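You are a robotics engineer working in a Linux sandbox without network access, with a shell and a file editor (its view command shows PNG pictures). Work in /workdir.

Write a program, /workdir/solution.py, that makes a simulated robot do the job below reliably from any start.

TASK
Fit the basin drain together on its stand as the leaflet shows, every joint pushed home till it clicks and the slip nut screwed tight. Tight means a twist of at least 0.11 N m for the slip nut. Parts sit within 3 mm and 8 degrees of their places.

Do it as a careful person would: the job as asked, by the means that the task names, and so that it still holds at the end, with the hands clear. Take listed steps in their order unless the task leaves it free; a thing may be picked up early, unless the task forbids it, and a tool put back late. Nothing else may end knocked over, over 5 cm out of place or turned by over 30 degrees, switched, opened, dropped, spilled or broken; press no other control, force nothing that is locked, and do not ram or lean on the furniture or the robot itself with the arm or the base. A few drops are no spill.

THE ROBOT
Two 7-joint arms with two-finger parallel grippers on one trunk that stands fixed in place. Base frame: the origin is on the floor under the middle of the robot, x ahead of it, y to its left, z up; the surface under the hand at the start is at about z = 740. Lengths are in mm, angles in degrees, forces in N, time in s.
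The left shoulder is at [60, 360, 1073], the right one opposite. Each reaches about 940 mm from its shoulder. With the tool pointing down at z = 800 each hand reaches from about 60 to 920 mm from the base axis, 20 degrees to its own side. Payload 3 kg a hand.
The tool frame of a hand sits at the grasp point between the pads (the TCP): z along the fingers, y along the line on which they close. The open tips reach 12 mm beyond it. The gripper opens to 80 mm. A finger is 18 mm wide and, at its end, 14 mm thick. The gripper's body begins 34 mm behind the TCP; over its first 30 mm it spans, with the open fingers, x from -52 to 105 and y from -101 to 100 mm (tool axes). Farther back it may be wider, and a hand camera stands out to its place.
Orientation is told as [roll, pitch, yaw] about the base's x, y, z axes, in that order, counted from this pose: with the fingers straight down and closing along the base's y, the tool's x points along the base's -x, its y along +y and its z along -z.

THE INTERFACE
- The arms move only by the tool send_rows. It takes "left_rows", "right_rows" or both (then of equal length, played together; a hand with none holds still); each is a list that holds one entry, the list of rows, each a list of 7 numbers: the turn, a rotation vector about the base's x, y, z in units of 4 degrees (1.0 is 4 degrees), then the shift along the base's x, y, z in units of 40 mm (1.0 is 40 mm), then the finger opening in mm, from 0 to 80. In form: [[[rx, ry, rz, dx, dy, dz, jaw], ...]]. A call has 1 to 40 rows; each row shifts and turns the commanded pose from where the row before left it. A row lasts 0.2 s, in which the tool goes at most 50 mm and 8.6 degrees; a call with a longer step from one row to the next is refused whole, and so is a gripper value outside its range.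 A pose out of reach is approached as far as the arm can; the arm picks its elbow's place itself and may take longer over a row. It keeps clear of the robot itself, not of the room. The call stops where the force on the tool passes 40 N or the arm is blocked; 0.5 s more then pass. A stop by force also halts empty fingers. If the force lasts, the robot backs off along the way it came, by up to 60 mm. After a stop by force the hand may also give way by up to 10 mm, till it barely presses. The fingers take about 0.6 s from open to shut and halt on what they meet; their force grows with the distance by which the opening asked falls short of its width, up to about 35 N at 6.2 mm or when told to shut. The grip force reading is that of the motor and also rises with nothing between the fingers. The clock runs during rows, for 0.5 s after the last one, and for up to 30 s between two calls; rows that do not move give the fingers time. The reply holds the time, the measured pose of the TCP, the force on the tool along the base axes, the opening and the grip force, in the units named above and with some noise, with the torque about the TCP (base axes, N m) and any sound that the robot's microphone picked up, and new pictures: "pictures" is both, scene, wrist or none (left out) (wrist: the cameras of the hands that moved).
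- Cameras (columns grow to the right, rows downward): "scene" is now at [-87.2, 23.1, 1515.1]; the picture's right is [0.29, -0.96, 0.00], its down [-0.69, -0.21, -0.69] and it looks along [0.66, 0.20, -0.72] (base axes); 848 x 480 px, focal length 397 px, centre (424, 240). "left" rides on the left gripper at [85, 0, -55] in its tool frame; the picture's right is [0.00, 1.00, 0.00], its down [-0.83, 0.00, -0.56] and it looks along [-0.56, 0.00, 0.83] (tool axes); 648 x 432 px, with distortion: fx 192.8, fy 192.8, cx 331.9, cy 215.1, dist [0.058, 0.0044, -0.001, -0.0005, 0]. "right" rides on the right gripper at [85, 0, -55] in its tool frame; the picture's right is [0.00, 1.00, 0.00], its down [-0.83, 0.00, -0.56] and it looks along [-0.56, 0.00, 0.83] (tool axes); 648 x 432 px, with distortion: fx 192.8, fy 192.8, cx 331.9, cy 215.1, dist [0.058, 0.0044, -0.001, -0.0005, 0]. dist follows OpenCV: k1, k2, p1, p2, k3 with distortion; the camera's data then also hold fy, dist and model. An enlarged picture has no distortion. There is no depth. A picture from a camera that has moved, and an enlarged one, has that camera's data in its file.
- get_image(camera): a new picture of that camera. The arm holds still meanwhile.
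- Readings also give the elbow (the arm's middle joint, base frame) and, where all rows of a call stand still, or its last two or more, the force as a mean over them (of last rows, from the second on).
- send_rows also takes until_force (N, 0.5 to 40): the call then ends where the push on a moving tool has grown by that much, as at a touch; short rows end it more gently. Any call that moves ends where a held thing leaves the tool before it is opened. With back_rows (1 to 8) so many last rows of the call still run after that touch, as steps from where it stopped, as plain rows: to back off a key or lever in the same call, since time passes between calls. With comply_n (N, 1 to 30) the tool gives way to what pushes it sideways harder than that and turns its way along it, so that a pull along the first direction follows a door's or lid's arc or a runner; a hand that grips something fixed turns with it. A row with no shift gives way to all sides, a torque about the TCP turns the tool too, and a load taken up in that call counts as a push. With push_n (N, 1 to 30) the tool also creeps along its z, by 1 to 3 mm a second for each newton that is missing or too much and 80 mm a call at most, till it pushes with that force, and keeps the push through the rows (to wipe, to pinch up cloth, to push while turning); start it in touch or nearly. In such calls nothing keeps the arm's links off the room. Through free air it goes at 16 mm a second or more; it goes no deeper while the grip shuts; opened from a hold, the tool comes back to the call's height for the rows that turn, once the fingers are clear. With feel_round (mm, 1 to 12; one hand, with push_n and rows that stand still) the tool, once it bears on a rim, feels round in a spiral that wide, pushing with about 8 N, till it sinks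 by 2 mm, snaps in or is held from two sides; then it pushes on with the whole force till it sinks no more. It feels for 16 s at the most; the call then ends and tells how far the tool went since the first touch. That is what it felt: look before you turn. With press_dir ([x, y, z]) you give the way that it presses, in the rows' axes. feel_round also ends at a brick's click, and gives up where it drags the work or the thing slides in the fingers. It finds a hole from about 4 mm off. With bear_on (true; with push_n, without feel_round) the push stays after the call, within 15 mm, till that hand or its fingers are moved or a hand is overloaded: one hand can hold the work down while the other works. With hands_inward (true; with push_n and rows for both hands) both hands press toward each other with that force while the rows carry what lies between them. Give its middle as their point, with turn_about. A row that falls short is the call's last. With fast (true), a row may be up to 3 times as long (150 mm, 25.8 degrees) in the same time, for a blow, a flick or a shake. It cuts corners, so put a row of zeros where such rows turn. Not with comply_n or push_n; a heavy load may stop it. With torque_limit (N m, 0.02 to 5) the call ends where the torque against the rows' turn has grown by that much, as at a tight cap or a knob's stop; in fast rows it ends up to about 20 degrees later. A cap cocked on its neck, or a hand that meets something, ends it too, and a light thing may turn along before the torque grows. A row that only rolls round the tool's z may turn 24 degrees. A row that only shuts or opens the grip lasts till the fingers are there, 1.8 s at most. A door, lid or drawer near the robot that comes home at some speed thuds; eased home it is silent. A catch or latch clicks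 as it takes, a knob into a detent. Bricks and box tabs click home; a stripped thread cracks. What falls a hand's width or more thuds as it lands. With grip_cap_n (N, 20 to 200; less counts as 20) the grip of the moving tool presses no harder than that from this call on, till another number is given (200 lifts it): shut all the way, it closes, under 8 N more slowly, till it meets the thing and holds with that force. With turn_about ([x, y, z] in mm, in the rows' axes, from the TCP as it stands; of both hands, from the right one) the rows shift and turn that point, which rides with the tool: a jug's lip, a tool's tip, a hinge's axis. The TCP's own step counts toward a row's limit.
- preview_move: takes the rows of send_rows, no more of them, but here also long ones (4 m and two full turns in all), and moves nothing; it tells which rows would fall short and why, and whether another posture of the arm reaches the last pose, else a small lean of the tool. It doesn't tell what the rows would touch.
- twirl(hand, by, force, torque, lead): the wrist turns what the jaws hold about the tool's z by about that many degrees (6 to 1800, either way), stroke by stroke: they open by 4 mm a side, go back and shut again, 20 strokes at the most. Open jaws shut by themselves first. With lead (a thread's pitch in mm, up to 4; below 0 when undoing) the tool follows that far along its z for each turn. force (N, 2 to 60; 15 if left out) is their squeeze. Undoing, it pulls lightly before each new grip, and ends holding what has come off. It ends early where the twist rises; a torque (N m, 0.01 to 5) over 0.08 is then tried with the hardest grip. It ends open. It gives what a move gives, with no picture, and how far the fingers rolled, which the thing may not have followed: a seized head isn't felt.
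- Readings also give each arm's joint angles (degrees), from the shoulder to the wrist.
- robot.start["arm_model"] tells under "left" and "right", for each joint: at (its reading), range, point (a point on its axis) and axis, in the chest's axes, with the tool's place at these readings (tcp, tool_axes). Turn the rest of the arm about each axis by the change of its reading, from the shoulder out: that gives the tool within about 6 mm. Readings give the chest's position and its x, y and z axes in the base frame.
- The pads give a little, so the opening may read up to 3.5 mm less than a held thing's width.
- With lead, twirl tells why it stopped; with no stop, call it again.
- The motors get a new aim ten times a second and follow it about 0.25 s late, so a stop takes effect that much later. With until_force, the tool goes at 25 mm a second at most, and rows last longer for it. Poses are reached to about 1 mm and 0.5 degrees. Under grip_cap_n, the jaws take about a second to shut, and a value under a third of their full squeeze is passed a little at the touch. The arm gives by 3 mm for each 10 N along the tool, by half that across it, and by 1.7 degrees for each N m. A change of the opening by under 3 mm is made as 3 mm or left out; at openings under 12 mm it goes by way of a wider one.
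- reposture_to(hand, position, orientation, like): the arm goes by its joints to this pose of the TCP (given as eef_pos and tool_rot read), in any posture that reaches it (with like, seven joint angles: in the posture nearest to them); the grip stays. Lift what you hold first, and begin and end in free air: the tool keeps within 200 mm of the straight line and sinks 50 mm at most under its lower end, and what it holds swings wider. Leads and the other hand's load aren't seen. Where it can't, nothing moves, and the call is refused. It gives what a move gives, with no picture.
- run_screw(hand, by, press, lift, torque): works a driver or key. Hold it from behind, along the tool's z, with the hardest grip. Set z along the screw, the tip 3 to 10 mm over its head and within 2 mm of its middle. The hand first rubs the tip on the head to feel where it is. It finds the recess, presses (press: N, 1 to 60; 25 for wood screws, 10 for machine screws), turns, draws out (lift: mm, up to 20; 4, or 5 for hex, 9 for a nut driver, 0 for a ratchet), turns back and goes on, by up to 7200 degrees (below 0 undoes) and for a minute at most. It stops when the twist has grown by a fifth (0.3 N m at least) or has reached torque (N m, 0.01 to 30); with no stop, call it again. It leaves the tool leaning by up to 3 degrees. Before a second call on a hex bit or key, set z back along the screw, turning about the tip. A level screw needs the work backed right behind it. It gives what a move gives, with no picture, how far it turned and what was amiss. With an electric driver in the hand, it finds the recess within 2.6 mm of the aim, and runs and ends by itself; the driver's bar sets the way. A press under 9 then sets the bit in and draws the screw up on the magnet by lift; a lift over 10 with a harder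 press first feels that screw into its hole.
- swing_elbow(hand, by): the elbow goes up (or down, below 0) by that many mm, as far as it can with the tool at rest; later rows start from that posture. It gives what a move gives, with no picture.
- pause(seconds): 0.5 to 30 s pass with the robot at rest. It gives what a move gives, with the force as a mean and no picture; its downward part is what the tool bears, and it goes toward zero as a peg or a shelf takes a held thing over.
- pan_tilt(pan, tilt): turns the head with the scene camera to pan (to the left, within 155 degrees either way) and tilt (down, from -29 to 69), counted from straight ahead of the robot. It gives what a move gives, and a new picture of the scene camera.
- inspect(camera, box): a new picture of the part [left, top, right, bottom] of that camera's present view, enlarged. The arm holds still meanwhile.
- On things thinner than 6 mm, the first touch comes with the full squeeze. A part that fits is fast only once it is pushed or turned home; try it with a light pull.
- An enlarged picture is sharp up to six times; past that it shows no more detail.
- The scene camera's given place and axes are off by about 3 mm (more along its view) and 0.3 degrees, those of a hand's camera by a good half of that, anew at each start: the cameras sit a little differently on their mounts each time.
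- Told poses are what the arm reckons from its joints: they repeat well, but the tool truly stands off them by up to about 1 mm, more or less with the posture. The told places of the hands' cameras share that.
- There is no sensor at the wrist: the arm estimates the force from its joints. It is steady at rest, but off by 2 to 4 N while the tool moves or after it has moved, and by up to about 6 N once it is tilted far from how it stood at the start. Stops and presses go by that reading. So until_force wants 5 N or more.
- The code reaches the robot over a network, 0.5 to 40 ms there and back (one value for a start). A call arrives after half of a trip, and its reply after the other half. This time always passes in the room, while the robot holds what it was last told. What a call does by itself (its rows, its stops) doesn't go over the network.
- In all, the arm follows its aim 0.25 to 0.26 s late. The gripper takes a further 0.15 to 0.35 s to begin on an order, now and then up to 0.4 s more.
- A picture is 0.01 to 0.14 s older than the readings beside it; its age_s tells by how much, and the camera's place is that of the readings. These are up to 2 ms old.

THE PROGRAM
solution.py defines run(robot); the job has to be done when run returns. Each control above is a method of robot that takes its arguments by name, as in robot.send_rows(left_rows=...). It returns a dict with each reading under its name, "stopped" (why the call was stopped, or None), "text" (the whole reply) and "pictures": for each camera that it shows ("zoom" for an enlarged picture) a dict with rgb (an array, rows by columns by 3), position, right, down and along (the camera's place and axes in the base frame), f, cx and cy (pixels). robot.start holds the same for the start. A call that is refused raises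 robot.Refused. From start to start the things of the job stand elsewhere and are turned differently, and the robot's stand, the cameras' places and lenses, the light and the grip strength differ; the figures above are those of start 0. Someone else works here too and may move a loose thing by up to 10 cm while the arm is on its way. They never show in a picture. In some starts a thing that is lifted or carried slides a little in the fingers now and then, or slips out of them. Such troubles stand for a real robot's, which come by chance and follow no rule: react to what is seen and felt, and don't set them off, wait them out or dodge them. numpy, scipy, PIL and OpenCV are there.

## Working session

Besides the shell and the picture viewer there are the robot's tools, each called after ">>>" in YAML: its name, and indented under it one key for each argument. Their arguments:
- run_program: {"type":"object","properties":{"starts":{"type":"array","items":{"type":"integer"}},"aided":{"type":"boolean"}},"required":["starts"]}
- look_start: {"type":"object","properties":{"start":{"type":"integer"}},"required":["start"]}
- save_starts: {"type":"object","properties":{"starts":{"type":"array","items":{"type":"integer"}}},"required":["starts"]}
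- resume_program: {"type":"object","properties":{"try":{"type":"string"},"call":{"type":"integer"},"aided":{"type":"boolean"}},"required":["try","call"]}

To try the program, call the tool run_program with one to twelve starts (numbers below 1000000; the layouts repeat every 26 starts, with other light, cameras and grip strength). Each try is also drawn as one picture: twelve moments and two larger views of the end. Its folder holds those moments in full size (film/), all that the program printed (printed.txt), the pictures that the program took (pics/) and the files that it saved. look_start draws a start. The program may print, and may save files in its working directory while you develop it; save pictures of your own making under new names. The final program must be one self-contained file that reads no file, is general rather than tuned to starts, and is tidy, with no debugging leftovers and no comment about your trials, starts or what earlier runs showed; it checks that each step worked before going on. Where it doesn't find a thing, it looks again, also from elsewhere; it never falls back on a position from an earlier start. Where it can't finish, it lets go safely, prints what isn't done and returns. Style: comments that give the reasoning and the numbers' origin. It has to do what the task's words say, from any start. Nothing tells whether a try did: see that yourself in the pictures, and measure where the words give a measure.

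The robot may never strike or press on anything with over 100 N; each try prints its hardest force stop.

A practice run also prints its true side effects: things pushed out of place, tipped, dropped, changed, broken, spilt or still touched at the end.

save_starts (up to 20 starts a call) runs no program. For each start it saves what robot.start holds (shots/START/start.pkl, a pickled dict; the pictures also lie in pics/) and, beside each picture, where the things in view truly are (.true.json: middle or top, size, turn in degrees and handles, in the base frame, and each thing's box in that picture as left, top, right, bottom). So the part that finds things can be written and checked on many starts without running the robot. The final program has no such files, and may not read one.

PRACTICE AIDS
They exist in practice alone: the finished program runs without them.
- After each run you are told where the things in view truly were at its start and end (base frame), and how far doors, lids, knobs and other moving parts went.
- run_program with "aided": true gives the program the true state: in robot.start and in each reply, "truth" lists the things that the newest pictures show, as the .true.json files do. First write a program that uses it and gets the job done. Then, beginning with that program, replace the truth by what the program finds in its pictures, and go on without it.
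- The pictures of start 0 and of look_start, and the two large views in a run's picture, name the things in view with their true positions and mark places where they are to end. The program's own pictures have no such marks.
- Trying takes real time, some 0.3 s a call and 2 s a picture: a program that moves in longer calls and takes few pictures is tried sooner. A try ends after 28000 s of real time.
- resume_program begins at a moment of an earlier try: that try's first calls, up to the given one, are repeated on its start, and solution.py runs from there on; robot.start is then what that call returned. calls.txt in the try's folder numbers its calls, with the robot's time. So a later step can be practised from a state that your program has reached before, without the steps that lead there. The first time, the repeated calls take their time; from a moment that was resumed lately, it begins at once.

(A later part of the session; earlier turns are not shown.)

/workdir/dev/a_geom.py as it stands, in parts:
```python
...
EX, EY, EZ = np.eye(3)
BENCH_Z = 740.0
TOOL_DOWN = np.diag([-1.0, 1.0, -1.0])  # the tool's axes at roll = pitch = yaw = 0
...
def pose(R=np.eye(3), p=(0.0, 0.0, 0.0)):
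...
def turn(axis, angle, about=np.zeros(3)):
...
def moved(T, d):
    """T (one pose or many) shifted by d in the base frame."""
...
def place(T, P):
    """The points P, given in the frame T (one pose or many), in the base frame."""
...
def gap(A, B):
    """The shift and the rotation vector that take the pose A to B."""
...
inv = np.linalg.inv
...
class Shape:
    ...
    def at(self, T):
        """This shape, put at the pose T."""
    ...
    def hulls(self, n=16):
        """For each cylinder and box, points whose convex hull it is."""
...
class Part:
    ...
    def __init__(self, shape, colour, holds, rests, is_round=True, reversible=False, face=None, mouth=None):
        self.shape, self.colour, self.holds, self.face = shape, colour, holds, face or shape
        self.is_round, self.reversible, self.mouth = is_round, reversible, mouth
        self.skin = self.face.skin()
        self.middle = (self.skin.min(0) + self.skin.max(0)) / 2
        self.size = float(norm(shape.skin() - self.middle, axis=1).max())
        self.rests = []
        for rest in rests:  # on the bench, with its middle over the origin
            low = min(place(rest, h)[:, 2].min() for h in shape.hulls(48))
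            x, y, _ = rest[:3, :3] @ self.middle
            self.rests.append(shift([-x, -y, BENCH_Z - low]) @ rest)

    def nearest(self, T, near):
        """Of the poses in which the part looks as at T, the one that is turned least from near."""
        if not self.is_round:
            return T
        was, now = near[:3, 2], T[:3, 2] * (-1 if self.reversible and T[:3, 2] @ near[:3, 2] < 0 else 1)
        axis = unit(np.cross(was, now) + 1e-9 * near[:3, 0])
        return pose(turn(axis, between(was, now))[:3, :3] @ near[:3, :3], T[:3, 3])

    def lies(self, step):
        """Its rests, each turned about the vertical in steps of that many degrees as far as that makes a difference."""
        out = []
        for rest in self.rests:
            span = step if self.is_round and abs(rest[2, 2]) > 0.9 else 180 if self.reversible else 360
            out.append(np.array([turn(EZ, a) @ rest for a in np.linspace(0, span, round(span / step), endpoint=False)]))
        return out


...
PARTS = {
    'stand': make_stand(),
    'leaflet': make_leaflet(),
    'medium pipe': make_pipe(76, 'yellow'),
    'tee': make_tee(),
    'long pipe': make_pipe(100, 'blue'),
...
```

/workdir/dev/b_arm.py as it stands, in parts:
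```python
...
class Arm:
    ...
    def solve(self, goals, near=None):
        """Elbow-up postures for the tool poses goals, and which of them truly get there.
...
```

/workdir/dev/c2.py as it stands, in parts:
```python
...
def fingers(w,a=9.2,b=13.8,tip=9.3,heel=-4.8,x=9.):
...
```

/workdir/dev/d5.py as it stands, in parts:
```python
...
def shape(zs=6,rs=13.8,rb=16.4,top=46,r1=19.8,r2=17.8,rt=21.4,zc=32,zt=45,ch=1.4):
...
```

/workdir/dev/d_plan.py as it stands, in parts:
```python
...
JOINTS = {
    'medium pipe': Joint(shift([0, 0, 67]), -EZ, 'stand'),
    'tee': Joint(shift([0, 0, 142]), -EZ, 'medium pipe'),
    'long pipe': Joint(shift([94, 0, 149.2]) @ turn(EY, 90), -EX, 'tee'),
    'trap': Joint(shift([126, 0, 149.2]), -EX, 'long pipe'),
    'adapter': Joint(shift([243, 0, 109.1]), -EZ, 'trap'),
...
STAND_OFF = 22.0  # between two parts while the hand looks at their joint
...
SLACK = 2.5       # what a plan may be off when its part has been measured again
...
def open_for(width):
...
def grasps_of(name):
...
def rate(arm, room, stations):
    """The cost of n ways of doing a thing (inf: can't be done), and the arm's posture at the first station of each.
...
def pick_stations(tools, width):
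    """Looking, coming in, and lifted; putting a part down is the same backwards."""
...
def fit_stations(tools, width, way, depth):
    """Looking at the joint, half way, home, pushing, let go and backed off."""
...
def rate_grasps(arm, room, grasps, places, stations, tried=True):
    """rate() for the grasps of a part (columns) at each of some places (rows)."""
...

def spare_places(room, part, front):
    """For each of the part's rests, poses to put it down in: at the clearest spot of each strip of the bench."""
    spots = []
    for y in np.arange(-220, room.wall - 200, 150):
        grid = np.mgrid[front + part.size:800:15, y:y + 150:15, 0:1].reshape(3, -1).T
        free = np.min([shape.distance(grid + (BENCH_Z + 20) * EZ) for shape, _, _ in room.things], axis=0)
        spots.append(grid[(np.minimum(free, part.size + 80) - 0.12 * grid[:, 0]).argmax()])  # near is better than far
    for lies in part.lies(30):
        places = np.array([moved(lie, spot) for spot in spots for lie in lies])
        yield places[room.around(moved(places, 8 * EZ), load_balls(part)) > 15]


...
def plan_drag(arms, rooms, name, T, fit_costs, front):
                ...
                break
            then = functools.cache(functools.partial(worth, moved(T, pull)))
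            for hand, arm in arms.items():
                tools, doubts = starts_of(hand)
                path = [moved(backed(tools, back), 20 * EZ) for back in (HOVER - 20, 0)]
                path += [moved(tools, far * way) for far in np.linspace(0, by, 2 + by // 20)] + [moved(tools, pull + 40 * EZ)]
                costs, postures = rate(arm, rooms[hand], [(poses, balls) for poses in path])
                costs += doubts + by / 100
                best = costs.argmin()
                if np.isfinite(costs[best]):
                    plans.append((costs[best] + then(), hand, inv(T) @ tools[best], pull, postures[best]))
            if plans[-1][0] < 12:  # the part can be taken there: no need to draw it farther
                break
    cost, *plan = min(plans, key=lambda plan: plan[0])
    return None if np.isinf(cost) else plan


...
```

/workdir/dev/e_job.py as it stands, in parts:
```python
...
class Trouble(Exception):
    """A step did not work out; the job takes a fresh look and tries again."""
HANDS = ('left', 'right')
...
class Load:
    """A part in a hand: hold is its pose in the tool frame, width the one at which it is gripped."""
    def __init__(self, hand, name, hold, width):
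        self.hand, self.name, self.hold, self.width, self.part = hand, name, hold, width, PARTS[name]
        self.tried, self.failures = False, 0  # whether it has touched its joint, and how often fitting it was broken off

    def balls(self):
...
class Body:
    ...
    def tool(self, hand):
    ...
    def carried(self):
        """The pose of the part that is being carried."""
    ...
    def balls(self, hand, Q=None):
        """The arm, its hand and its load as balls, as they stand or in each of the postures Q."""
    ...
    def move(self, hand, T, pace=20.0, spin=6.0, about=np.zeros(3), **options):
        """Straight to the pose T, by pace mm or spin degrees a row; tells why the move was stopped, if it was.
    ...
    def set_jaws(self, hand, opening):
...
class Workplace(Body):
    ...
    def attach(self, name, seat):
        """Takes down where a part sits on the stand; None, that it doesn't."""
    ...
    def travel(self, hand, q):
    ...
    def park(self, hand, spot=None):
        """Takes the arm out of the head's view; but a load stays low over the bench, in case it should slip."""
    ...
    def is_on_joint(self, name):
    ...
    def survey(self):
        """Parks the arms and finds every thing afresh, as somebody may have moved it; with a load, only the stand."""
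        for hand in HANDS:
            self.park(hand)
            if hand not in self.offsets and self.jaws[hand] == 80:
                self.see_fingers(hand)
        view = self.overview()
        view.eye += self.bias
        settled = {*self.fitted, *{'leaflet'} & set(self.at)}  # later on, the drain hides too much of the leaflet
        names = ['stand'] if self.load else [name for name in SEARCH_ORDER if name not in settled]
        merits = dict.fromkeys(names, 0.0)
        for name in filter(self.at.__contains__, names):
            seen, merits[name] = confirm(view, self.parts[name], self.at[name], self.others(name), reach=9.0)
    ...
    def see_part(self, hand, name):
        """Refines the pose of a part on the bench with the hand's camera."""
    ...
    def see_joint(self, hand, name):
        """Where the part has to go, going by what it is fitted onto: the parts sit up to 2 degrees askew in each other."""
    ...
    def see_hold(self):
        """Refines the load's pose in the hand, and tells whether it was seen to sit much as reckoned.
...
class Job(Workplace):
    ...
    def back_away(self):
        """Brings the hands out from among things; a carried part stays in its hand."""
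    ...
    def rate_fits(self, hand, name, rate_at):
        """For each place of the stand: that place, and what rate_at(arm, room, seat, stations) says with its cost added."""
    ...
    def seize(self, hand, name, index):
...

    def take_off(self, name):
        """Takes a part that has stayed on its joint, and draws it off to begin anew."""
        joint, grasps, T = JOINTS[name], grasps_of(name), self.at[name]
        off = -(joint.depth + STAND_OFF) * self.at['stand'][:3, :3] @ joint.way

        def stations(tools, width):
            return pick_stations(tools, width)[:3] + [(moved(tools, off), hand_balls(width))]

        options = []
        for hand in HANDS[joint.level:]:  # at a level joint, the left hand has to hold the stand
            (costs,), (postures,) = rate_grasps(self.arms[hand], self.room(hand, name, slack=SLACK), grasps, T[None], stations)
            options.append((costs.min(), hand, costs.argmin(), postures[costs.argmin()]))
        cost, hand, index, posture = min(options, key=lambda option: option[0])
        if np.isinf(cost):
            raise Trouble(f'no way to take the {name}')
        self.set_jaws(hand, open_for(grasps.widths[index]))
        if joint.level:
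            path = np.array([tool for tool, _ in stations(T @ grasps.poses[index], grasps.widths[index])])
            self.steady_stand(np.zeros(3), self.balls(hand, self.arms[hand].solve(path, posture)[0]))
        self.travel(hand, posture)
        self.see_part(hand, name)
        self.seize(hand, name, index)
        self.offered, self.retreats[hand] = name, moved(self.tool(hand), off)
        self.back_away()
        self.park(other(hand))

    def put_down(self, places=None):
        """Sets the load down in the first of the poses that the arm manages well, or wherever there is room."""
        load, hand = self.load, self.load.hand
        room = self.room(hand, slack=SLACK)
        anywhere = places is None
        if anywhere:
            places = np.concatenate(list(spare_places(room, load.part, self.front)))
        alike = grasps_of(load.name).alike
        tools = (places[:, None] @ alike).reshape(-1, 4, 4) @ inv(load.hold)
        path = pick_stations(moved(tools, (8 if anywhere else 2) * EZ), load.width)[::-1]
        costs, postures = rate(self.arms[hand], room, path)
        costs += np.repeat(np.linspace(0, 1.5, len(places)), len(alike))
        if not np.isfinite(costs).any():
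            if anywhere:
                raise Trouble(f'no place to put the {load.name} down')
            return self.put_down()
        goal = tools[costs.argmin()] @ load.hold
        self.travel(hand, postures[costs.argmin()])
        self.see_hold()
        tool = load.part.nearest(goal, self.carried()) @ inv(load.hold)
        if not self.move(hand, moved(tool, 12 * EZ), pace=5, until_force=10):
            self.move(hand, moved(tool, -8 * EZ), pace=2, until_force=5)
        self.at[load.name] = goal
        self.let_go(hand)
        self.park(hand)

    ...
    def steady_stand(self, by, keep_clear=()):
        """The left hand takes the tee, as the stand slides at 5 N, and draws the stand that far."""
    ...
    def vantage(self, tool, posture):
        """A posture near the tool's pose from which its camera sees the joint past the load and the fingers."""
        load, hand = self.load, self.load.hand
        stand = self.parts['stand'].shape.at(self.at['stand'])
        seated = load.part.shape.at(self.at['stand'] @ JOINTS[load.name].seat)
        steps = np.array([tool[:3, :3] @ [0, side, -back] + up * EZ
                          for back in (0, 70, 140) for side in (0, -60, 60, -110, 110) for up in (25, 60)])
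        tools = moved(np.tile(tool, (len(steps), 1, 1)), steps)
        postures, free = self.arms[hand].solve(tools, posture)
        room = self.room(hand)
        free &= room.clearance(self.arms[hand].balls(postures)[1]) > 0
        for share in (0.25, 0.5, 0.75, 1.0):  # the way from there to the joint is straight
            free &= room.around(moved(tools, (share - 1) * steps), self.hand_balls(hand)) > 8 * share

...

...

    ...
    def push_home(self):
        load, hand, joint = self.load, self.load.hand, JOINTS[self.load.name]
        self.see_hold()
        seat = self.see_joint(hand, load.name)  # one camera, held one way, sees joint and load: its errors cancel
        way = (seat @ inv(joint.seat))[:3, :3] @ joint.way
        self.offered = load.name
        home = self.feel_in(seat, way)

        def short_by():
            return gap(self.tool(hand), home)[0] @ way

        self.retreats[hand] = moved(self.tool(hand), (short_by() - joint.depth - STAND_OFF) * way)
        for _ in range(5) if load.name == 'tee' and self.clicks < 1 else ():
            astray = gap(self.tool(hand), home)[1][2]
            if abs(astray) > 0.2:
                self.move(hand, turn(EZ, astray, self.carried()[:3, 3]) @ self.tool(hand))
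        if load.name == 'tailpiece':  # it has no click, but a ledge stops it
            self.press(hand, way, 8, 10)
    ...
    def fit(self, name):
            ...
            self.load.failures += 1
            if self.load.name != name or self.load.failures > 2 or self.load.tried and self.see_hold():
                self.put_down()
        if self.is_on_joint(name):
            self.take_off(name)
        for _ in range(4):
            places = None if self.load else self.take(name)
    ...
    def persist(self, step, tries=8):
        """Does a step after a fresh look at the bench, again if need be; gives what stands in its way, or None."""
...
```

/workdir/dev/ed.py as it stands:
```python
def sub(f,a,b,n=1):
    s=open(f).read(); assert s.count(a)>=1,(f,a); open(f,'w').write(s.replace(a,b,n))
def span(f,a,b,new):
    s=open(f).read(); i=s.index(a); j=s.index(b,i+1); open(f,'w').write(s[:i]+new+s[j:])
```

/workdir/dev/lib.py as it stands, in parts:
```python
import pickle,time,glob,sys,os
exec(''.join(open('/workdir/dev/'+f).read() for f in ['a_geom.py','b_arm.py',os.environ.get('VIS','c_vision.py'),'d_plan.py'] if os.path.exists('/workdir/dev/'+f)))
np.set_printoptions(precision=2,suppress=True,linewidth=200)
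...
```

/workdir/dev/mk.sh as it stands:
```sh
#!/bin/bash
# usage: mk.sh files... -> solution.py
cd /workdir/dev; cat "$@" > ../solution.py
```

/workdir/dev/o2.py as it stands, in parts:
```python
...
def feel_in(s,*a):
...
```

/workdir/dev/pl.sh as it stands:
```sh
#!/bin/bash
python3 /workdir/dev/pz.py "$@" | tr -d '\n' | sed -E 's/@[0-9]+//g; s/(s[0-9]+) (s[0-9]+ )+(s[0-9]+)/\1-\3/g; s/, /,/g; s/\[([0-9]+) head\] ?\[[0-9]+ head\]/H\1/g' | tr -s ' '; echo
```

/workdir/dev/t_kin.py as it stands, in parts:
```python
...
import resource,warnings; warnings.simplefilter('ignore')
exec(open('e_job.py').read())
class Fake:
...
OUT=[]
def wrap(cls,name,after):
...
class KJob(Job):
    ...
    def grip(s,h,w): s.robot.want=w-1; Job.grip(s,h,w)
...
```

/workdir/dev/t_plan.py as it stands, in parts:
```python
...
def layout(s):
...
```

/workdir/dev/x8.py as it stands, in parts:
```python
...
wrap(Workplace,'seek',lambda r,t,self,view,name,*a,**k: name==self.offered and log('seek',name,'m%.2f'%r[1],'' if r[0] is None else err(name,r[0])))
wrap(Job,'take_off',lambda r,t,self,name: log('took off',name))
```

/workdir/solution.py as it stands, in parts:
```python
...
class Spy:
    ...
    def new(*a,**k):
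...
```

```bash
cd /workdir/dev; cat > /tmp/e1.py <<'E'
import sys; sys.path.insert(0,'/workdir/dev')
from ed import *
span('a_geom.py','''        self.rests = []
''','''    def nearest(''','''        self.rests = [self.on_bench(rest) for rest in rests]

    def on_bench(self, T):
        """The pose T, shifted till the part touches the bench with its middle over the origin."""
        x, y, _ = place(T, self.middle[None])[0]
        return moved(T, [-x, -y, BENCH_Z - place(T, np.vstack(self.shape.hulls(48)))[:, 2].min()])

''')
sub('a_geom.py','''    def lies(self, step):
        """Its rests, each turned about the vertical in steps of that many degrees as far as that makes a difference."""
        out = []
        for rest in self.rests:
''','''    def lies(self, step, rests=None):
        """Its rests, each turned about the vertical in steps of that many degrees as far as that makes a difference."""
        out = []
        for rest in rests or self.rests:
''')
sub('d_plan.py','def spare_places(room, part, front):','def spare_places(room, part, front, rests=None):')
sub('d_plan.py','for lies in part.lies(30):','for lies in part.lies(30, rests):')
span('e_job.py','''    def take_off(self, name):''','''        goal = tools[costs.argmin()]''','''    def retake(self, name):
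        """Takes a part that has stayed on its joint.  If it is in, it is pushed home (True); else lifted off to begin anew."""
        joint, grasps, T = JOINTS[name], grasps_of(name), self.at[name]
        seat, way = self.at['stand'] @ joint.seat, self.at['stand'][:3, :3] @ joint.way

        def stations(tools, width):
            homes = moved(tools, gap(T, seat)[0] @ way * way)
            return pick_stations(tools, width)[:3] + fit_stations(homes, width, way, joint.depth)[:5]

        options = []
        for hand in HANDS[joint.level:]:  # at a level joint, the left hand has to hold the stand
            (costs,), (postures,) = rate_grasps(self.arms[hand], self.room(hand, name, slack=SLACK), grasps, T[None], stations)
            options.append((costs.min(), hand, costs.argmin(), postures[costs.argmin()]))
        cost, hand, index, posture = min(options, key=lambda option: option[0])
        if np.isinf(cost):
            raise Trouble(f'no way to take the {name}')
        self.set_jaws(hand, open_for(grasps.widths[index]))
        if joint.level:
            path = np.array([tool for tool, _ in stations(T @ grasps.poses[index], grasps.widths[index])])
            self.steady_stand(np.zeros(3), self.balls(hand, self.arms[hand].solve(path, posture)[0]))
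        self.travel(hand, posture)
        self.see_part(hand, name)
        self.seize(hand, name, index)
        self.offered, self.load.tried = name, True
        home = self.load.part.nearest(self.at['stand'] @ joint.seat, self.carried()) @ inv(self.load.hold)
        if joint.level or joint.clicks and gap(self.tool(hand), home)[0] @ way < joint.depth - 5:
            self.drive(home, way)
            return True
        self.retreats[hand] = moved(self.tool(hand), -(joint.depth + STAND_OFF) * way)
        self.back_away()
        return False

    def put_down(self, wanted=None):
        """Sets the load down in the first of the wanted poses that the arm manages well, or else wherever there is room.

        Held so that it can't be laid down at all, it is set on the bench as it hangs from the fingers.
        """
        load, hand = self.load, self.load.hand
        room, alike = self.room(hand, slack=SLACK), grasps_of(load.name).alike
        askew = [load.part.on_bench(pose(TOOL_DOWN) @ turn(EY, lean) @ load.hold) for lean in (0, -35, 35)]
        spare = [np.concatenate(list(spare_places(room, load.part, self.front, rests))) for rests in (None, askew)]
        for places in spare if wanted is None else [wanted, *spare]:
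            tools = (places[:, None] @ alike).reshape(-1, 4, 4) @ inv(load.hold)
            path = pick_stations(moved(tools, (2 if places is wanted else 8) * EZ), load.width)[::-1]
            costs, postures = rate(self.arms[hand], room, path)
            costs += np.repeat(np.linspace(0, 1.5, len(places)), len(alike))
            if np.isfinite(costs).any():
                break
        else:
            raise Trouble(f'no place to put the {load.name} down')
''')
sub('e_job.py','''        load, hand, joint = self.load, self.load.hand, JOINTS[self.load.name]
        self.see_hold()
        seat = self.see_joint(hand, load.name)  # one camera, held one way, sees joint and load: its errors cancel
        way = (seat @ inv(joint.seat))[:3, :3] @ joint.way
        self.offered = load.name
        home = self.feel_in(seat, way)

''','''        name, joint = self.load.name, JOINTS[self.load.name]
        self.see_hold()
        seat = self.see_joint(self.load.hand, name)  # one camera, held one way, sees joint and load: its errors cancel
        way = (seat @ inv(joint.seat))[:3, :3] @ joint.way
        self.offered = name
        self.drive(self.feel_in(seat, way), way)

    def drive(self, home, way):
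        """Pushes the load, which has entered its joint, till the tool is at home, and lets go."""
        load, hand, joint = self.load, self.load.hand, JOINTS[self.load.name]

''')
sub('e_job.py','''        for _ in range(5) if load.name == 'tee' and self.clicks < 1 else ():
            astray = gap(self.tool(hand), home)[1][2]
            if abs(astray) > 0.2:
                self.move(hand, turn(EZ, astray, self.carried()[:3, 3]) @ self.tool(hand))
''','''        for _ in () if load.part.is_round or self.clicks > 0 else range(5):  # it will stay as it is turned
            astray = gap(self.tool(hand), home)[1] @ way
            if abs(astray) > (0.2 if load.name == 'tee' else 1.5):
                self.move(hand, turn(way, astray, self.carried()[:3, 3]) @ self.tool(hand))
''')
sub('e_job.py','''self.load.failures > 2 or self.load.tried and self.see_hold():
                self.put_down()
        if self.is_on_joint(name):
            self.take_off(name)
''','''self.load.failures > 2 or self.load.tried:
                self.put_down()
        if self.is_on_joint(name) and self.retake(name):
            return None
''')
sub('e_job.py','''        for hand in HANDS:
            self.park(hand)
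            if hand not in self.offsets''','''        if self.load and not self.see_hold():
            self.load.tried = False
        for hand in HANDS:
            self.park(hand)
            if hand not in self.offsets''')
sub('e_job.py','''# whether it has touched its joint, and how often fitting it was broken off''','''# whether it has touched its joint in this hold; how often that was broken off''')
E
python3 /tmp/e1.py; sed -i 's/take_off/retake/' x8.py o2.py t_kin.py; cat t_kin.py; cat o2.py; cat t_rest.py
```

```text
from t_plan import *
import resource,warnings; warnings.simplefilter('ignore')
exec(open('e_job.py').read())
class Fake:
    class Refused(Exception): pass
    def __init__(s,st):
        s.start=st; s.now=dict(st); chest=pose(np.array(st['chest axes']).T,st['chest position']); s.A={h:Arm(st['arm_model'][h],chest) for h in HANDS}; s.n=0; s.job=None; s.want=50; s.turned=0
    def set(s,h,q):
        T=s.A[h].chain(np.array(q)[None])[0][0]; s.now[h+'_joint angles']=list(q); s.now[h+'_eef_pos']=T[:3,3]
        s.now[h+'_tool_rot']=Rotation.from_matrix(T[:3,:3]@TOOL_DOWN).as_euler('xyz',degrees=True); s.n+=1
        return {**s.now,'stopped':None,'text':'heard: snap'}
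    def reposture_to(s,hand,position,orientation,like): return s.set(hand,like)
    def send_rows(s,turn_about=(0,0,0),torque_limit=None,**k):
        h='left' if 'left_rows' in k else 'right'; rows=np.array(k[h+'_rows'][0]); q=np.array(s.now[h+'_joint angles'],float); T=s.A[h].chain(q[None])[0][0]
        s.now[h+'_grip_width']=rows[-1,6] or s.want; ab=T[:3,:3].T@np.array(turn_about,float)
        if torque_limit:
            s.turned+=1
            if s.turned>2: return {**s.set(h,q),'stopped':'torque'}
        for r in rows:
            T=moved(turn(r[:3]*4,1,T[:3,3]+T[:3,:3]@ab)@T,r[3:6]*40); Q,ok=s.A[h].solve(T[None],q); q=Q[0]
        if not ok[0]: OUT.append('(unreached)')
        return s.set(h,q)
OUT=[]
def wrap(cls,name,after):
    old=getattr(cls,name) if isinstance(cls,type) else cls[name]
    def new(*a,**k):
        r=old(*a,**k); after(r,*a,**k); return r
    if isinstance(cls,type): setattr(cls,name,new)
    else: cls[name]=new
wrap(globals(),'plan_pick',lambda p,arms,rooms,n,T,*a: OUT.append('%s:%s'%(n[:3],'%s%s'%(p[0][0],'' if p[3] is None else '>') if p else 'NONE')))
wrap(Job,'draw_stand',lambda r,j,by: norm(by)>20 and OUT.append('d%.0f'%norm(by)))
wrap(globals(),'plan_drag',lambda p,*a,**k: OUT.append('drag:%s'%((p[0],p[2].round().tolist()) if p else 'NONE',)))
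wrap(globals(),'plan_strokes',lambda p,*a: OUT.append('str:%s'%('%s%d'%(p[0][0],p[2]) if p else 'NONE')))
class KJob(Job):
    def survey(s):
        for h in HANDS: s.park(h)
    def see_part(s,*a): pass
    def see_stand(s,*a,**k): pass
    def see_hold(s): return True
    def see_tailpiece(s,h): pass
    def see_joint(s,h,n): return s.at['stand']@JOINTS[n].seat
    def see_nut(s,h): return 6.5*(s.robot.turned>0)
    def grip(s,h,w): s.robot.want=w-1; Job.grip(s,h,w)
def trial(s,change=None):
    st,at=layout(s); r=Fake(st); j=KJob(r); OUT.clear(); t0=time.time()
    if change: change(at)
    for h in HANDS: j.park(h)
    j.at=at; j.wall={1:830,21:778}.get(s,731); j.front=min(place(T,PARTS[n].skin)[:,0].min() for n,T in at.items())
    for n in [*list(JOINTS)[:7],'tighten',*list(JOINTS)[7:]]:
        tr=j.persist(j.tighten if n=='tighten' else functools.partial(j.fit,n),tries=1)
        if tr:
            OUT.append('<<%s>>'%tr); j.load=None; j.at.pop(n,None); j.back_away()
            if n!='tighten': j.attach(n,NUT_LOOSE if n=='slip nut' else JOINTS[n].seat)
    print(s,' '.join(OUT),'slid%.0f'%norm(j.drawn),'%d calls %.0fs %dMB'%(r.n,time.time()-t0,resource.getrusage(0).ru_maxrss/1024),flush=True)
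if __name__=='__main__':
    for s in map(int,sys.argv[1:]): trial(s)
from t_kin import *
st,at=layout(12); r=Fake(st); j=KJob(r); was=at['long pipe']
for h in HANDS: j.park(h)
j.at=at; j.wall=731; j.front=min(place(T,PARTS[n].skin)[:,0].min() for n,T in at.items())
for n in ('medium pipe','tee','long pipe'): j.at.pop(n); j.attach(n,JOINTS[n].seat)
S={'k':0}; fi=Job.feel_in
def feel_in(s,*a):
    h=fi(s,*a)
    if S['k']==0: S['k']=1; raise Trouble('pop')
    return h
Job.feel_in=feel_in
def survey(s):
    for h in HANDS: s.park(h)
    if S['k']==1: S['k']=2; s.clicks=-1
    elif S['k']==2 and not s.load: S['k']=3; s.at['long pipe']=was
KJob.survey=survey
print(j.persist(functools.partial(j.fit,'trap')),OUT,list(j.fitted))
# a part on its joint, for each joint
for name in JOINTS:
    st,at=layout(5); r=Fake(st); j=KJob(r); OUT.clear()
    for h in HANDS: j.park(h)
    j.at=at; j.wall=731; j.front=min(place(T,PARTS[n].skin)[:,0].min() for n,T in at.items())
    for n in list(JOINTS)[:list(JOINTS).index(name)]: j.at.pop(n); j.attach(n,JOINTS[n].rest)
    j.at[name]=at['stand']@moved(JOINTS[name].rest,-2*JOINTS[name].way); j.offered=name
    print(name,j.persist(functools.partial(j.fit,name),tries=1),OUT,name in j.fitted,flush=True)
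# every part in every rest, near where it lay: can the job go on?
from t_kin import *
def one(s,name,k,yaw):
    st,at=layout(s); r=Fake(st); j=KJob(r); OUT.clear(); t0=time.time()
    for h in HANDS: j.park(h)
    j.at=at; j.wall={1:830,21:778}.get(s,731); j.front=min(place(T,PARTS[n].skin)[:,0].min() for n,T in at.items())
    for n in JOINTS:
        if n==name: break
        j.at.pop(n); j.attach(n,NUT_LOOSE if n=='slip nut' else JOINTS[n].seat)
    c=place(j.at[name],PARTS[name].middle[None])[0]*[1,1,0]; j.at[name]=moved(turn(EZ,yaw)@PARTS[name].rests[k],c)
    tr=j.persist(functools.partial(j.fit,name),tries=1)
    print(s,name,'rest',k,' '.join(OUT)[:120],'<<%s>>'%tr if tr else '','%.0fs'%(time.time()-t0),flush=True)
if __name__=='__main__':
    s=int(sys.argv[1]); rng=np.random.default_rng(s)
    for name in sys.argv[2:] or JOINTS:
        for k in range(len(PARTS[name].rests)): one(s,name,k,rng.uniform(0,360))
```

```bash
cd /workdir/dev; cat > /tmp/e1.py <<'E'
import sys; sys.path.insert(0,'/workdir/dev')
from ed import *
sub('e_job.py','''        self.offered, self.load.tried = name, True
''','''        self.offered = name
        self.see_hold()
''')
E
python3 /tmp/e1.py; cat > o5.py <<'E'
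from t_kin import *
wrap(Job,'retake',lambda r,j,n: OUT.append('pushed' if r else 'lifted'))
for s in map(int,sys.argv[1:]):
  for name in JOINTS:
    if name=='slip nut': continue
    for short in (3,17)[:2-JOINTS[name].level]:
        st,at=layout(s); r=Fake(st); j=KJob(r); OUT.clear()
        for h in HANDS: j.park(h)
        j.at=at; j.wall={1:830,21:778}.get(s,731); j.front=min(place(T,PARTS[n].skin)[:,0].min() for n,T in at.items())
        for n in list(JOINTS)[:list(JOINTS).index(name)]: j.at.pop(n); j.attach(n,JOINTS[n].rest)
        j.at[name]=at['stand']@moved(JOINTS[name].rest,-short*JOINTS[name].way); j.offered=name
        tr=j.persist(functools.partial(j.fit,name),tries=1)
        print(s,name[:5],short,tr or '',*OUT,'' if name in j.fitted else 'NOT FITTED',end=' | ',flush=True)
  print()
E
(python3 o5.py 5 14 20 > /tmp/a.txt 2>&1 &  python3 o5.py 1 9 24 > /tmp/b.txt 2>&1; wait); cat /tmp/a.txt /tmp/b.txt
```

```text
5 mediu 3  pushed  | 5 mediu 17  lifted  | 5 tee 3  pushed  | 5 tee 17  lifted  | 5 long  3  pushed  | 5 trap 3  pushed  | 5 adapt 3  pushed  | 5 adapt 17  lifted  | 5 tailp 3  lifted  | 5 tailp 17  lifted  | 5 short 3  pushed  | 5 short 17  lifted  | 5 cap 3  pushed  | 5 cap 17  lifted  | 
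14 mediu 3  pushed  | 14 mediu 17  lifted  | 14 tee 3  pushed  | 14 tee 17  lifted  | Setback: no way to take the long pipe.
14 long  3 no way to take the long pipe NOT FITTED | 14 trap 3  pushed  | 14 adapt 3  pushed  | 14 adapt 17  lifted  | 14 tailp 3  lifted  | 14 tailp 17  lifted  | 14 short 3  pushed  | 14 short 17  lifted  | 14 cap 3  pushed  | 14 cap 17  lifted  | 
20 mediu 3  pushed  | 20 mediu 17  lifted  | 20 tee 3  pushed  | 20 tee 17  lifted  | 20 long  3  pushed  | 20 trap 3  pushed  | 20 adapt 3  pushed  | 20 adapt 17  lifted  | 20 tailp 3  lifted  | 20 tailp 17  lifted  | 20 short 3  pushed  | 20 short 17  lifted  | 20 cap 3  pushed  | 20 cap 17  lifted  | 
1 mediu 3  pushed  | 1 mediu 17  lifted  | 1 tee 3  pushed  | 1 tee 17  lifted  | Setback: no way to take the long pipe.
1 long  3 no way to take the long pipe NOT FITTED | Setback: no way to take the trap.
1 trap 3 no way to take the trap NOT FITTED | 1 adapt 3  pushed  | 1 adapt 17  lifted  | 1 tailp 3  lifted  | 1 tailp 17  lifted  | 1 short 3  pushed  | 1 short 17  lifted  | 1 cap 3  pushed  | 1 cap 17  lifted  | 
9 mediu 3  pushed  | 9 mediu 17  lifted  | 9 tee 3  pushed  | 9 tee 17  lifted  | 9 long  3  pushed  | 9 trap 3  pushed  | 9 adapt 3  pushed  | 9 adapt 17  lifted  | 9 tailp 3  lifted  | 9 tailp 17  lifted  | 9 short 3  pushed  | 9 short 17  lifted  | 9 cap 3  pushed  | 9 cap 17  lifted  | 
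24 mediu 3  pushed  | 24 mediu 17  lifted  | 24 tee 3  pushed  | 24 tee 17  lifted  | 24 long  3  pushed  | 24 trap 3  pushed  | 24 adapt 3  pushed  | 24 adapt 17  lifted  | 24 tailp 3  lifted  | 24 tailp 17  lifted  | 24 short 3  pushed  | 24 short 17  lifted  | 24 cap 3  pushed  | 24 cap 17  lifted  | 
```

```bash
cd /workdir/dev; cat > /tmp/e1.py <<'E'
import sys; sys.path.insert(0,'/workdir/dev')
from ed import *
span('e_job.py','''        joint, grasps, T = JOINTS[name], grasps_of(name), self.at[name]
        seat, way''','''        self.travel(hand, posture)
        self.see_part(hand, name)
        self.seize(hand, name, index)
        self.offered = name''','''        joint, grasps, perch = JOINTS[name], grasps_of(name), inv(self.at['stand']) @ self.at[name]
        way, short = self.at['stand'][:3, :3] @ joint.way, gap(perch, joint.seat)[0] @ joint.way

        def rate_at(arm, room, seat, stations):
            def path(tools, width):
                return pick_stations(tools, width)[:3] + stations(moved(tools, short * way), width)[:5]

            T = seat @ inv(joint.seat) @ perch
            (costs,), (postures,) = rate_grasps(arm, room, grasps, T[None], path)
            index = costs.argmin()
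            return costs[index], index, postures[index], [tool for tool, _ in path(T @ grasps.poses[index], grasps.widths[index])]

        self.slack = SLACK
        options = [(hand, *option) for hand in HANDS for option in self.rate_fits(hand, name, rate_at)]
        hand, stand, cost, index, posture, tools = min(options, key=lambda option: option[2])
        if np.isinf(cost):
            raise Trouble(f'no way to take the {name}')
        self.set_jaws(hand, open_for(grasps.widths[index]))
        if joint.level:
            self.steady_stand(gap(self.at['stand'], stand)[0], self.balls(hand, self.arms[hand].solve(np.array(tools), posture)[0]))
            self.at[name] = self.at['stand'] @ perch
''')
E
python3 /tmp/e1.py; awk 'length>128{print FILENAME": "FNR": "length}' [a-e]_*.py; (python3 o5.py 14 > /tmp/a.txt 2>&1 &  python3 o5.py 1 > /tmp/b.txt 2>&1; wait); cat /tmp/a.txt /tmp/b.txt
```

```text
e_job.py: 639: 130
e_job.py: 648: 132
14 mediu 3  pushed  | 14 mediu 17  lifted  | 14 tee 3  pushed  | 14 tee 17  lifted  | 14 long  3  d36 d36 pushed  | 14 trap 3  d36 d36 pushed  | 14 adapt 3  pushed  | 14 adapt 17  lifted  | 14 tailp 3  lifted  | 14 tailp 17  lifted  | 14 short 3  pushed  | 14 short 17  lifted  | 14 cap 3  pushed  | 14 cap 17  lifted  | 
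1 mediu 3  pushed  | 1 mediu 17  lifted  | 1 tee 3  pushed  | 1 tee 17  lifted  | 1 long  3  d36 d36 pushed  | 1 trap 3  d36 d36 pushed  | 1 adapt 3  pushed  | 1 adapt 17  lifted  | 1 tailp 3  lifted  | 1 tailp 17  lifted  | 1 short 3  pushed  | 1 short 17  lifted  | 1 cap 3  pushed  | 1 cap 17  lifted  | 
```

```bash
cd /workdir/dev; cat > /tmp/e1.py <<'E'
import sys; sys.path.insert(0,'/workdir/dev')
from ed import *
sub('e_job.py','''            index = costs.argmin()
            return costs[index], index, postures[index], [tool for tool, _ in path(T @ grasps.poses[index], grasps.widths[index])]
''','''            best = costs.argmin()
            tools = np.array([tool for tool, _ in path(T @ grasps.poses[best], grasps.widths[best])])
            return costs[best], best, postures[best], tools
''')
sub('e_job.py','self.arms[hand].solve(np.array(tools), posture)','self.arms[hand].solve(tools, posture)')
E
python3 /tmp/e1.py; awk 'length>128{print FILENAME": "FNR": "length}' [a-e]_*.py; cat both.sh; (python3 t_rest.py 20 cap 'slip nut' adapter > /tmp/a.txt 2>&1; python3 t_kin.py 22 0 >> /tmp/a.txt 2>&1) & (python3 t_rest.py 1 cap 'slip nut' adapter > /tmp/b.txt 2>&1; python3 t_kin.py 23 24 >> /tmp/b.txt 2>&1); wait; cat /tmp/a.txt /tmp/b.txt
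```

```text
#!/bin/bash
export OMP_NUM_THREADS=1; f=$1; shift; l=${@:-$(seq 0 25)}; echo $l | tr ' ' '\n' | xargs -P2 -n1 python3 $f 2>&1 | grep -v "^ \|^Traceback" | sort -n | cut -c1-260
20 cap rest 0 cap:l  2s
20 cap rest 1 cap:NONE cap:l> cap:l  6s
20 cap rest 2 cap:l  2s
20 slip nut rest 0 sli:l  2s
20 slip nut rest 1 sli:NONE sli:l> sli:l  9s
20 slip nut rest 2 sli:l  3s
20 adapter rest 0 ada:l  4s
20 adapter rest 1 ada:l> ada:r  11s
20 adapter rest 2 ada:l  3s
22 med:l tee:l> tee:l lon:r tra:r> tra:r ada:l tai:l sli:l str:r60 sho:l cap:l slid0 296 calls 33s 120MB
0 med:l tee:l> tee:l lon:r tra:r ada:l tai:l sli:l str:r60 sho:l cap:l slid0 290 calls 24s 142MB
1 cap rest 0 cap:l  3s
1 cap rest 1 cap:NONE cap:l> cap:l  8s
1 cap rest 2 cap:l  2s
1 slip nut rest 0 sli:l  3s
1 slip nut rest 1 sli:NONE sli:l> sli:l  12s
1 slip nut rest 2 sli:l  3s
1 adapter rest 0 ada:l  4s
1 adapter rest 1 ada:l> ada:r  11s
1 adapter rest 2 ada:l  3s
23 med:l tee:l lon:r tra:r d36 d36 ada:l tai:l sli:l str:r60 sho:l cap:l slid0 279 calls 29s 129MB
24 med:l tee:l> tee:l> tee:l lon:r tra:r d106 d106 ada:r tai:l sli:l str:r60 sho:l cap:l slid0 310 calls 29s 143MB
```

```bash
cd /workdir/dev; cat > o6.py <<'E'
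from t_kin import *
# trap held from above across its plane: can it be put down?
st,at=layout(14); r=Fake(st); j=KJob(r)
for h in HANDS: j.park(h)
j.at=at; j.wall=731; j.front=min(place(T,PARTS[n].skin)[:,0].min() for n,T in at.items())
for n in ('medium pipe','tee','long pipe'): j.at.pop(n); j.attach(n,JOINTS[n].seat)
j.at.pop('trap'); g=grasps_of('trap')
for lean in (0,20,40):
    i=np.argmin(np.abs(g.poses[:,1,1]**2-1)*5+np.abs(g.poses[:,2,2]+np.cos(np.radians(lean))))
    j.at.pop('trap',None); j.grip('right',56.6); j.load=Load('right','trap',inv(g.poses[i]),56.6); j.clicks=1
    t=time.time(); print(j.persist(j.put_down,tries=1), j.at.get('trap',np.eye(4))[:3].round(1), '%.1fs'%(time.time()-t))
E
python3 o6.py
```

```text
None [[  -1.     0.     0.   729.9]
 [   0.    -1.     0.  -130. ]
 [   0.     0.     1.   867.9]] 0.2s
None [[  -0.9   -0.    -0.4  705.4]
 [  -0.    -1.     0.  -130. ]
 [  -0.4    0.     0.9  894.2]] 0.2s
None [[   0.8   -0.    -0.6  570.6]
 [  -0.     1.    -0.  -130. ]
 [   0.6    0.     0.8  802.6]] 0.2s
```

```bash
cd /workdir/dev; ./mk.sh a_geom.py b_arm.py c_vision.py d_plan.py e_job.py; cp ../solution.py final_v3.py; python3 -m py_compile ../solution.py; python3 -m pyflakes ../solution.py 2>&1 | head; wc -l ../solution.py; grep -n "open(\|pickle\|truth\|INJECT" ../solution.py
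```

```text
python3.13: No module named pyflakes
2162 ../solution.py
```

>>> run_program:
  starts: [178,179,180,181]

```text
start 178: the program ran to its end; ended at 1004 s after 549 calls; force stops 0; side effects: none; picture: runs/050_start178/film.png
truly, at the start (base frame, mm): drain stand middle [752.0, 182.0, 763.0], turned -86.0 degrees; chrome tailpiece middle [753.0, 564.0, 795.0], turned 144.0 degrees; medium drain pipe middle [578.0, 344.0, 764.0], turned 59.0 degrees; sanitary tee middle [777.0, 446.0, 768.0], turned 14.0 degrees; long drain pipe middle [570.0, -19.0, 764.0], turned 11.0 degrees; drain trap middle [783.0, -127.0, 769.0], turned 157.0 degrees; trap adapter middle [605.0, 231.0, 763.0], turned -50.0 degrees; slip nut middle [614.0, 568.0, 748.0], turned -94.0 degrees; short drain pipe middle [626.0, 62.0, 769.0], turned -108.0 degrees; test cap middle [625.0, 431.0, 750.0], turned -9.0 degrees
truly, at the end (base frame, mm): drain stand middle [755.0, 185.0, 763.0], turned -87.0 degrees; chrome tailpiece middle [763.0, 44.0, 910.0], turned 103.0 degrees; medium drain pipe middle [748.0, 288.0, 807.0], turned 108.0 degrees; sanitary tee middle [749.0, 271.0, 882.0], turned -87.0 degrees; long drain pipe middle [754.0, 194.0, 889.0], turned -177.0 degrees; drain trap middle [760.0, 89.0, 839.0], turned 177.0 degrees; trap adapter middle [763.0, 44.0, 872.0], turned -137.0 degrees; slip nut middle [763.0, 44.0, 891.0], turned -166.0 degrees; short drain pipe middle [748.0, 288.0, 948.0], turned -75.0 degrees; test cap middle [748.0, 288.0, 971.0], turned 39.0 degrees
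Setback: the part slipped out of the fingers.

start 179: the program ran to its end; ended at 1933 s after 901 calls; force stops 0; side effects: none; picture: runs/050_start179/film.png
truly, at the start (base frame, mm): drain stand middle [768.0, 183.0, 763.0], turned -82.0 degrees; chrome tailpiece middle [666.0, 534.0, 795.0], turned -83.0 degrees; medium drain pipe middle [706.0, 636.0, 764.0], turned 107.0 degrees; sanitary tee middle [748.0, 435.0, 795.0], turned -25.0 degrees; long drain pipe middle [589.0, -53.0, 764.0], turned -29.0 degrees; drain trap middle [753.0, -117.0, 769.0], turned 176.0 degrees; trap adapter middle [645.0, 473.0, 763.0], turned -90.0 degrees; slip nut middle [819.0, 540.0, 748.0], turned 41.0 degrees; short drain pipe middle [610.0, 177.0, 764.0], turned -145.0 degrees; test cap middle [615.0, 273.0, 750.0], turned 75.0 degrees
truly, at the end (base frame, mm): drain stand middle [769.0, 178.0, 763.0], turned -83.0 degrees; chrome tailpiece middle [786.0, 37.0, 910.0], turned -120.0 degrees; medium drain pipe middle [756.0, 279.0, 807.0], turned -129.0 degrees; sanitary tee middle [758.0, 263.0, 882.0], turned -83.0 degrees; long drain pipe middle [767.0, 186.0, 889.0], turned -173.0 degrees; drain trap middle [780.0, 81.0, 839.0], turned 68.0 degrees; trap adapter middle [786.0, 37.0, 872.0], turned 121.0 degrees; slip nut middle [786.0, 37.0, 891.0], turned 19.0 degrees; short drain pipe middle [756.0, 279.0, 948.0], turned 82.0 degrees; test cap middle [756.0, 279.0, 971.0], turned -89.0 degrees
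Setback: the part slipped out of the fingers.
Setback: the part slipped out of the fingers.
Setback: no settled way to take the long pipe.
Setback: no settled way to take the long pipe.
Setback: the part slipped out of the fingers.

start 180: the program ran to its end; ended at 902 s after 509 calls; force stops 0; side effects: none; picture: runs/050_start180/film.png
truly, at the start (base frame, mm): drain stand middle [772.0, 178.0, 763.0], turned -90.0 degrees; chrome tailpiece middle [573.0, 449.0, 795.0], turned -27.0 degrees; medium drain pipe middle [635.0, 367.0, 764.0], turned 161.0 degrees; sanitary tee middle [855.0, 453.0, 768.0], turned 58.0 degrees; long drain pipe middle [576.0, -17.0, 764.0], turned -111.0 degrees; drain trap middle [743.0, -100.0, 769.0], turned 169.0 degrees; trap adapter middle [651.0, 259.0, 763.0], turned -137.0 degrees; slip nut middle [643.0, 527.0, 748.0], turned 10.0 degrees; short drain pipe middle [585.0, 117.0, 764.0], turned 153.0 degrees; test cap middle [905.0, 579.0, 750.0], turned 95.0 degrees
truly, at the end (base frame, mm):

start 181: the program ran to its end; ended at 859 s after 471 calls; force stops 0; side effects: none; picture: runs/050_start181/film.png
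truly, at the start (base frame, mm): drain stand middle [775.0, 188.0, 763.0], turned -90.0 degrees; chrome tailpiece middle [894.0, 567.0, 795.0], turned 139.0 degrees; medium drain pipe middle [643.0, 315.0, 764.0], turned 168.0 degrees; sanitary tee middle [863.0, 452.0, 768.0], turned -113.0 degrees; long drain pipe middle [630.0, 55.0, 764.0], turned -135.0 degrees; drain trap middle [720.0, -109.0, 769.0], turned 164.0 degrees; trap adapter middle [668.0, 200.0, 763.0], turned 90.0 degrees; slip nut middle [668.0, 433.0, 748.0], turned 125.0 degrees; short drain pipe middle [650.0, 135.0, 769.0], turned -90.0 degrees; test cap middle [706.0, 526.0, 750.0], turned -19.0 degrees
truly, at the end (base frame, mm):
```

```bash
cd /workdir/dev; cmp ../solution.py final_v3.py && echo same; python3 -c "
from PIL import Image
M=Image.new('RGB',(1280,800))
for k,s in enumerate((180,181)): M.paste(Image.open('/workdir/runs/050_start%d/film.png'%s).crop((0,600,1280,1000)),(0,400*k))
M.save('m.png')"; ls /workdir/runs/050_start180; cat /workdir/runs/050_start18[01]/printed.txt; cat pl.sh
```

```text
same
calls.txt
film
film.png
pics
printed.txt
solution.py
#!/bin/bash
python3 /workdir/dev/pz.py "$@" | tr -d '\n' | sed -E 's/@[0-9]+//g; s/(s[0-9]+) (s[0-9]+ )+(s[0-9]+)/\1-\3/g; s/, /,/g; s/\[([0-9]+) head\] ?\[[0-9]+ head\]/H\1/g' | tr -s ' '; echo
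```

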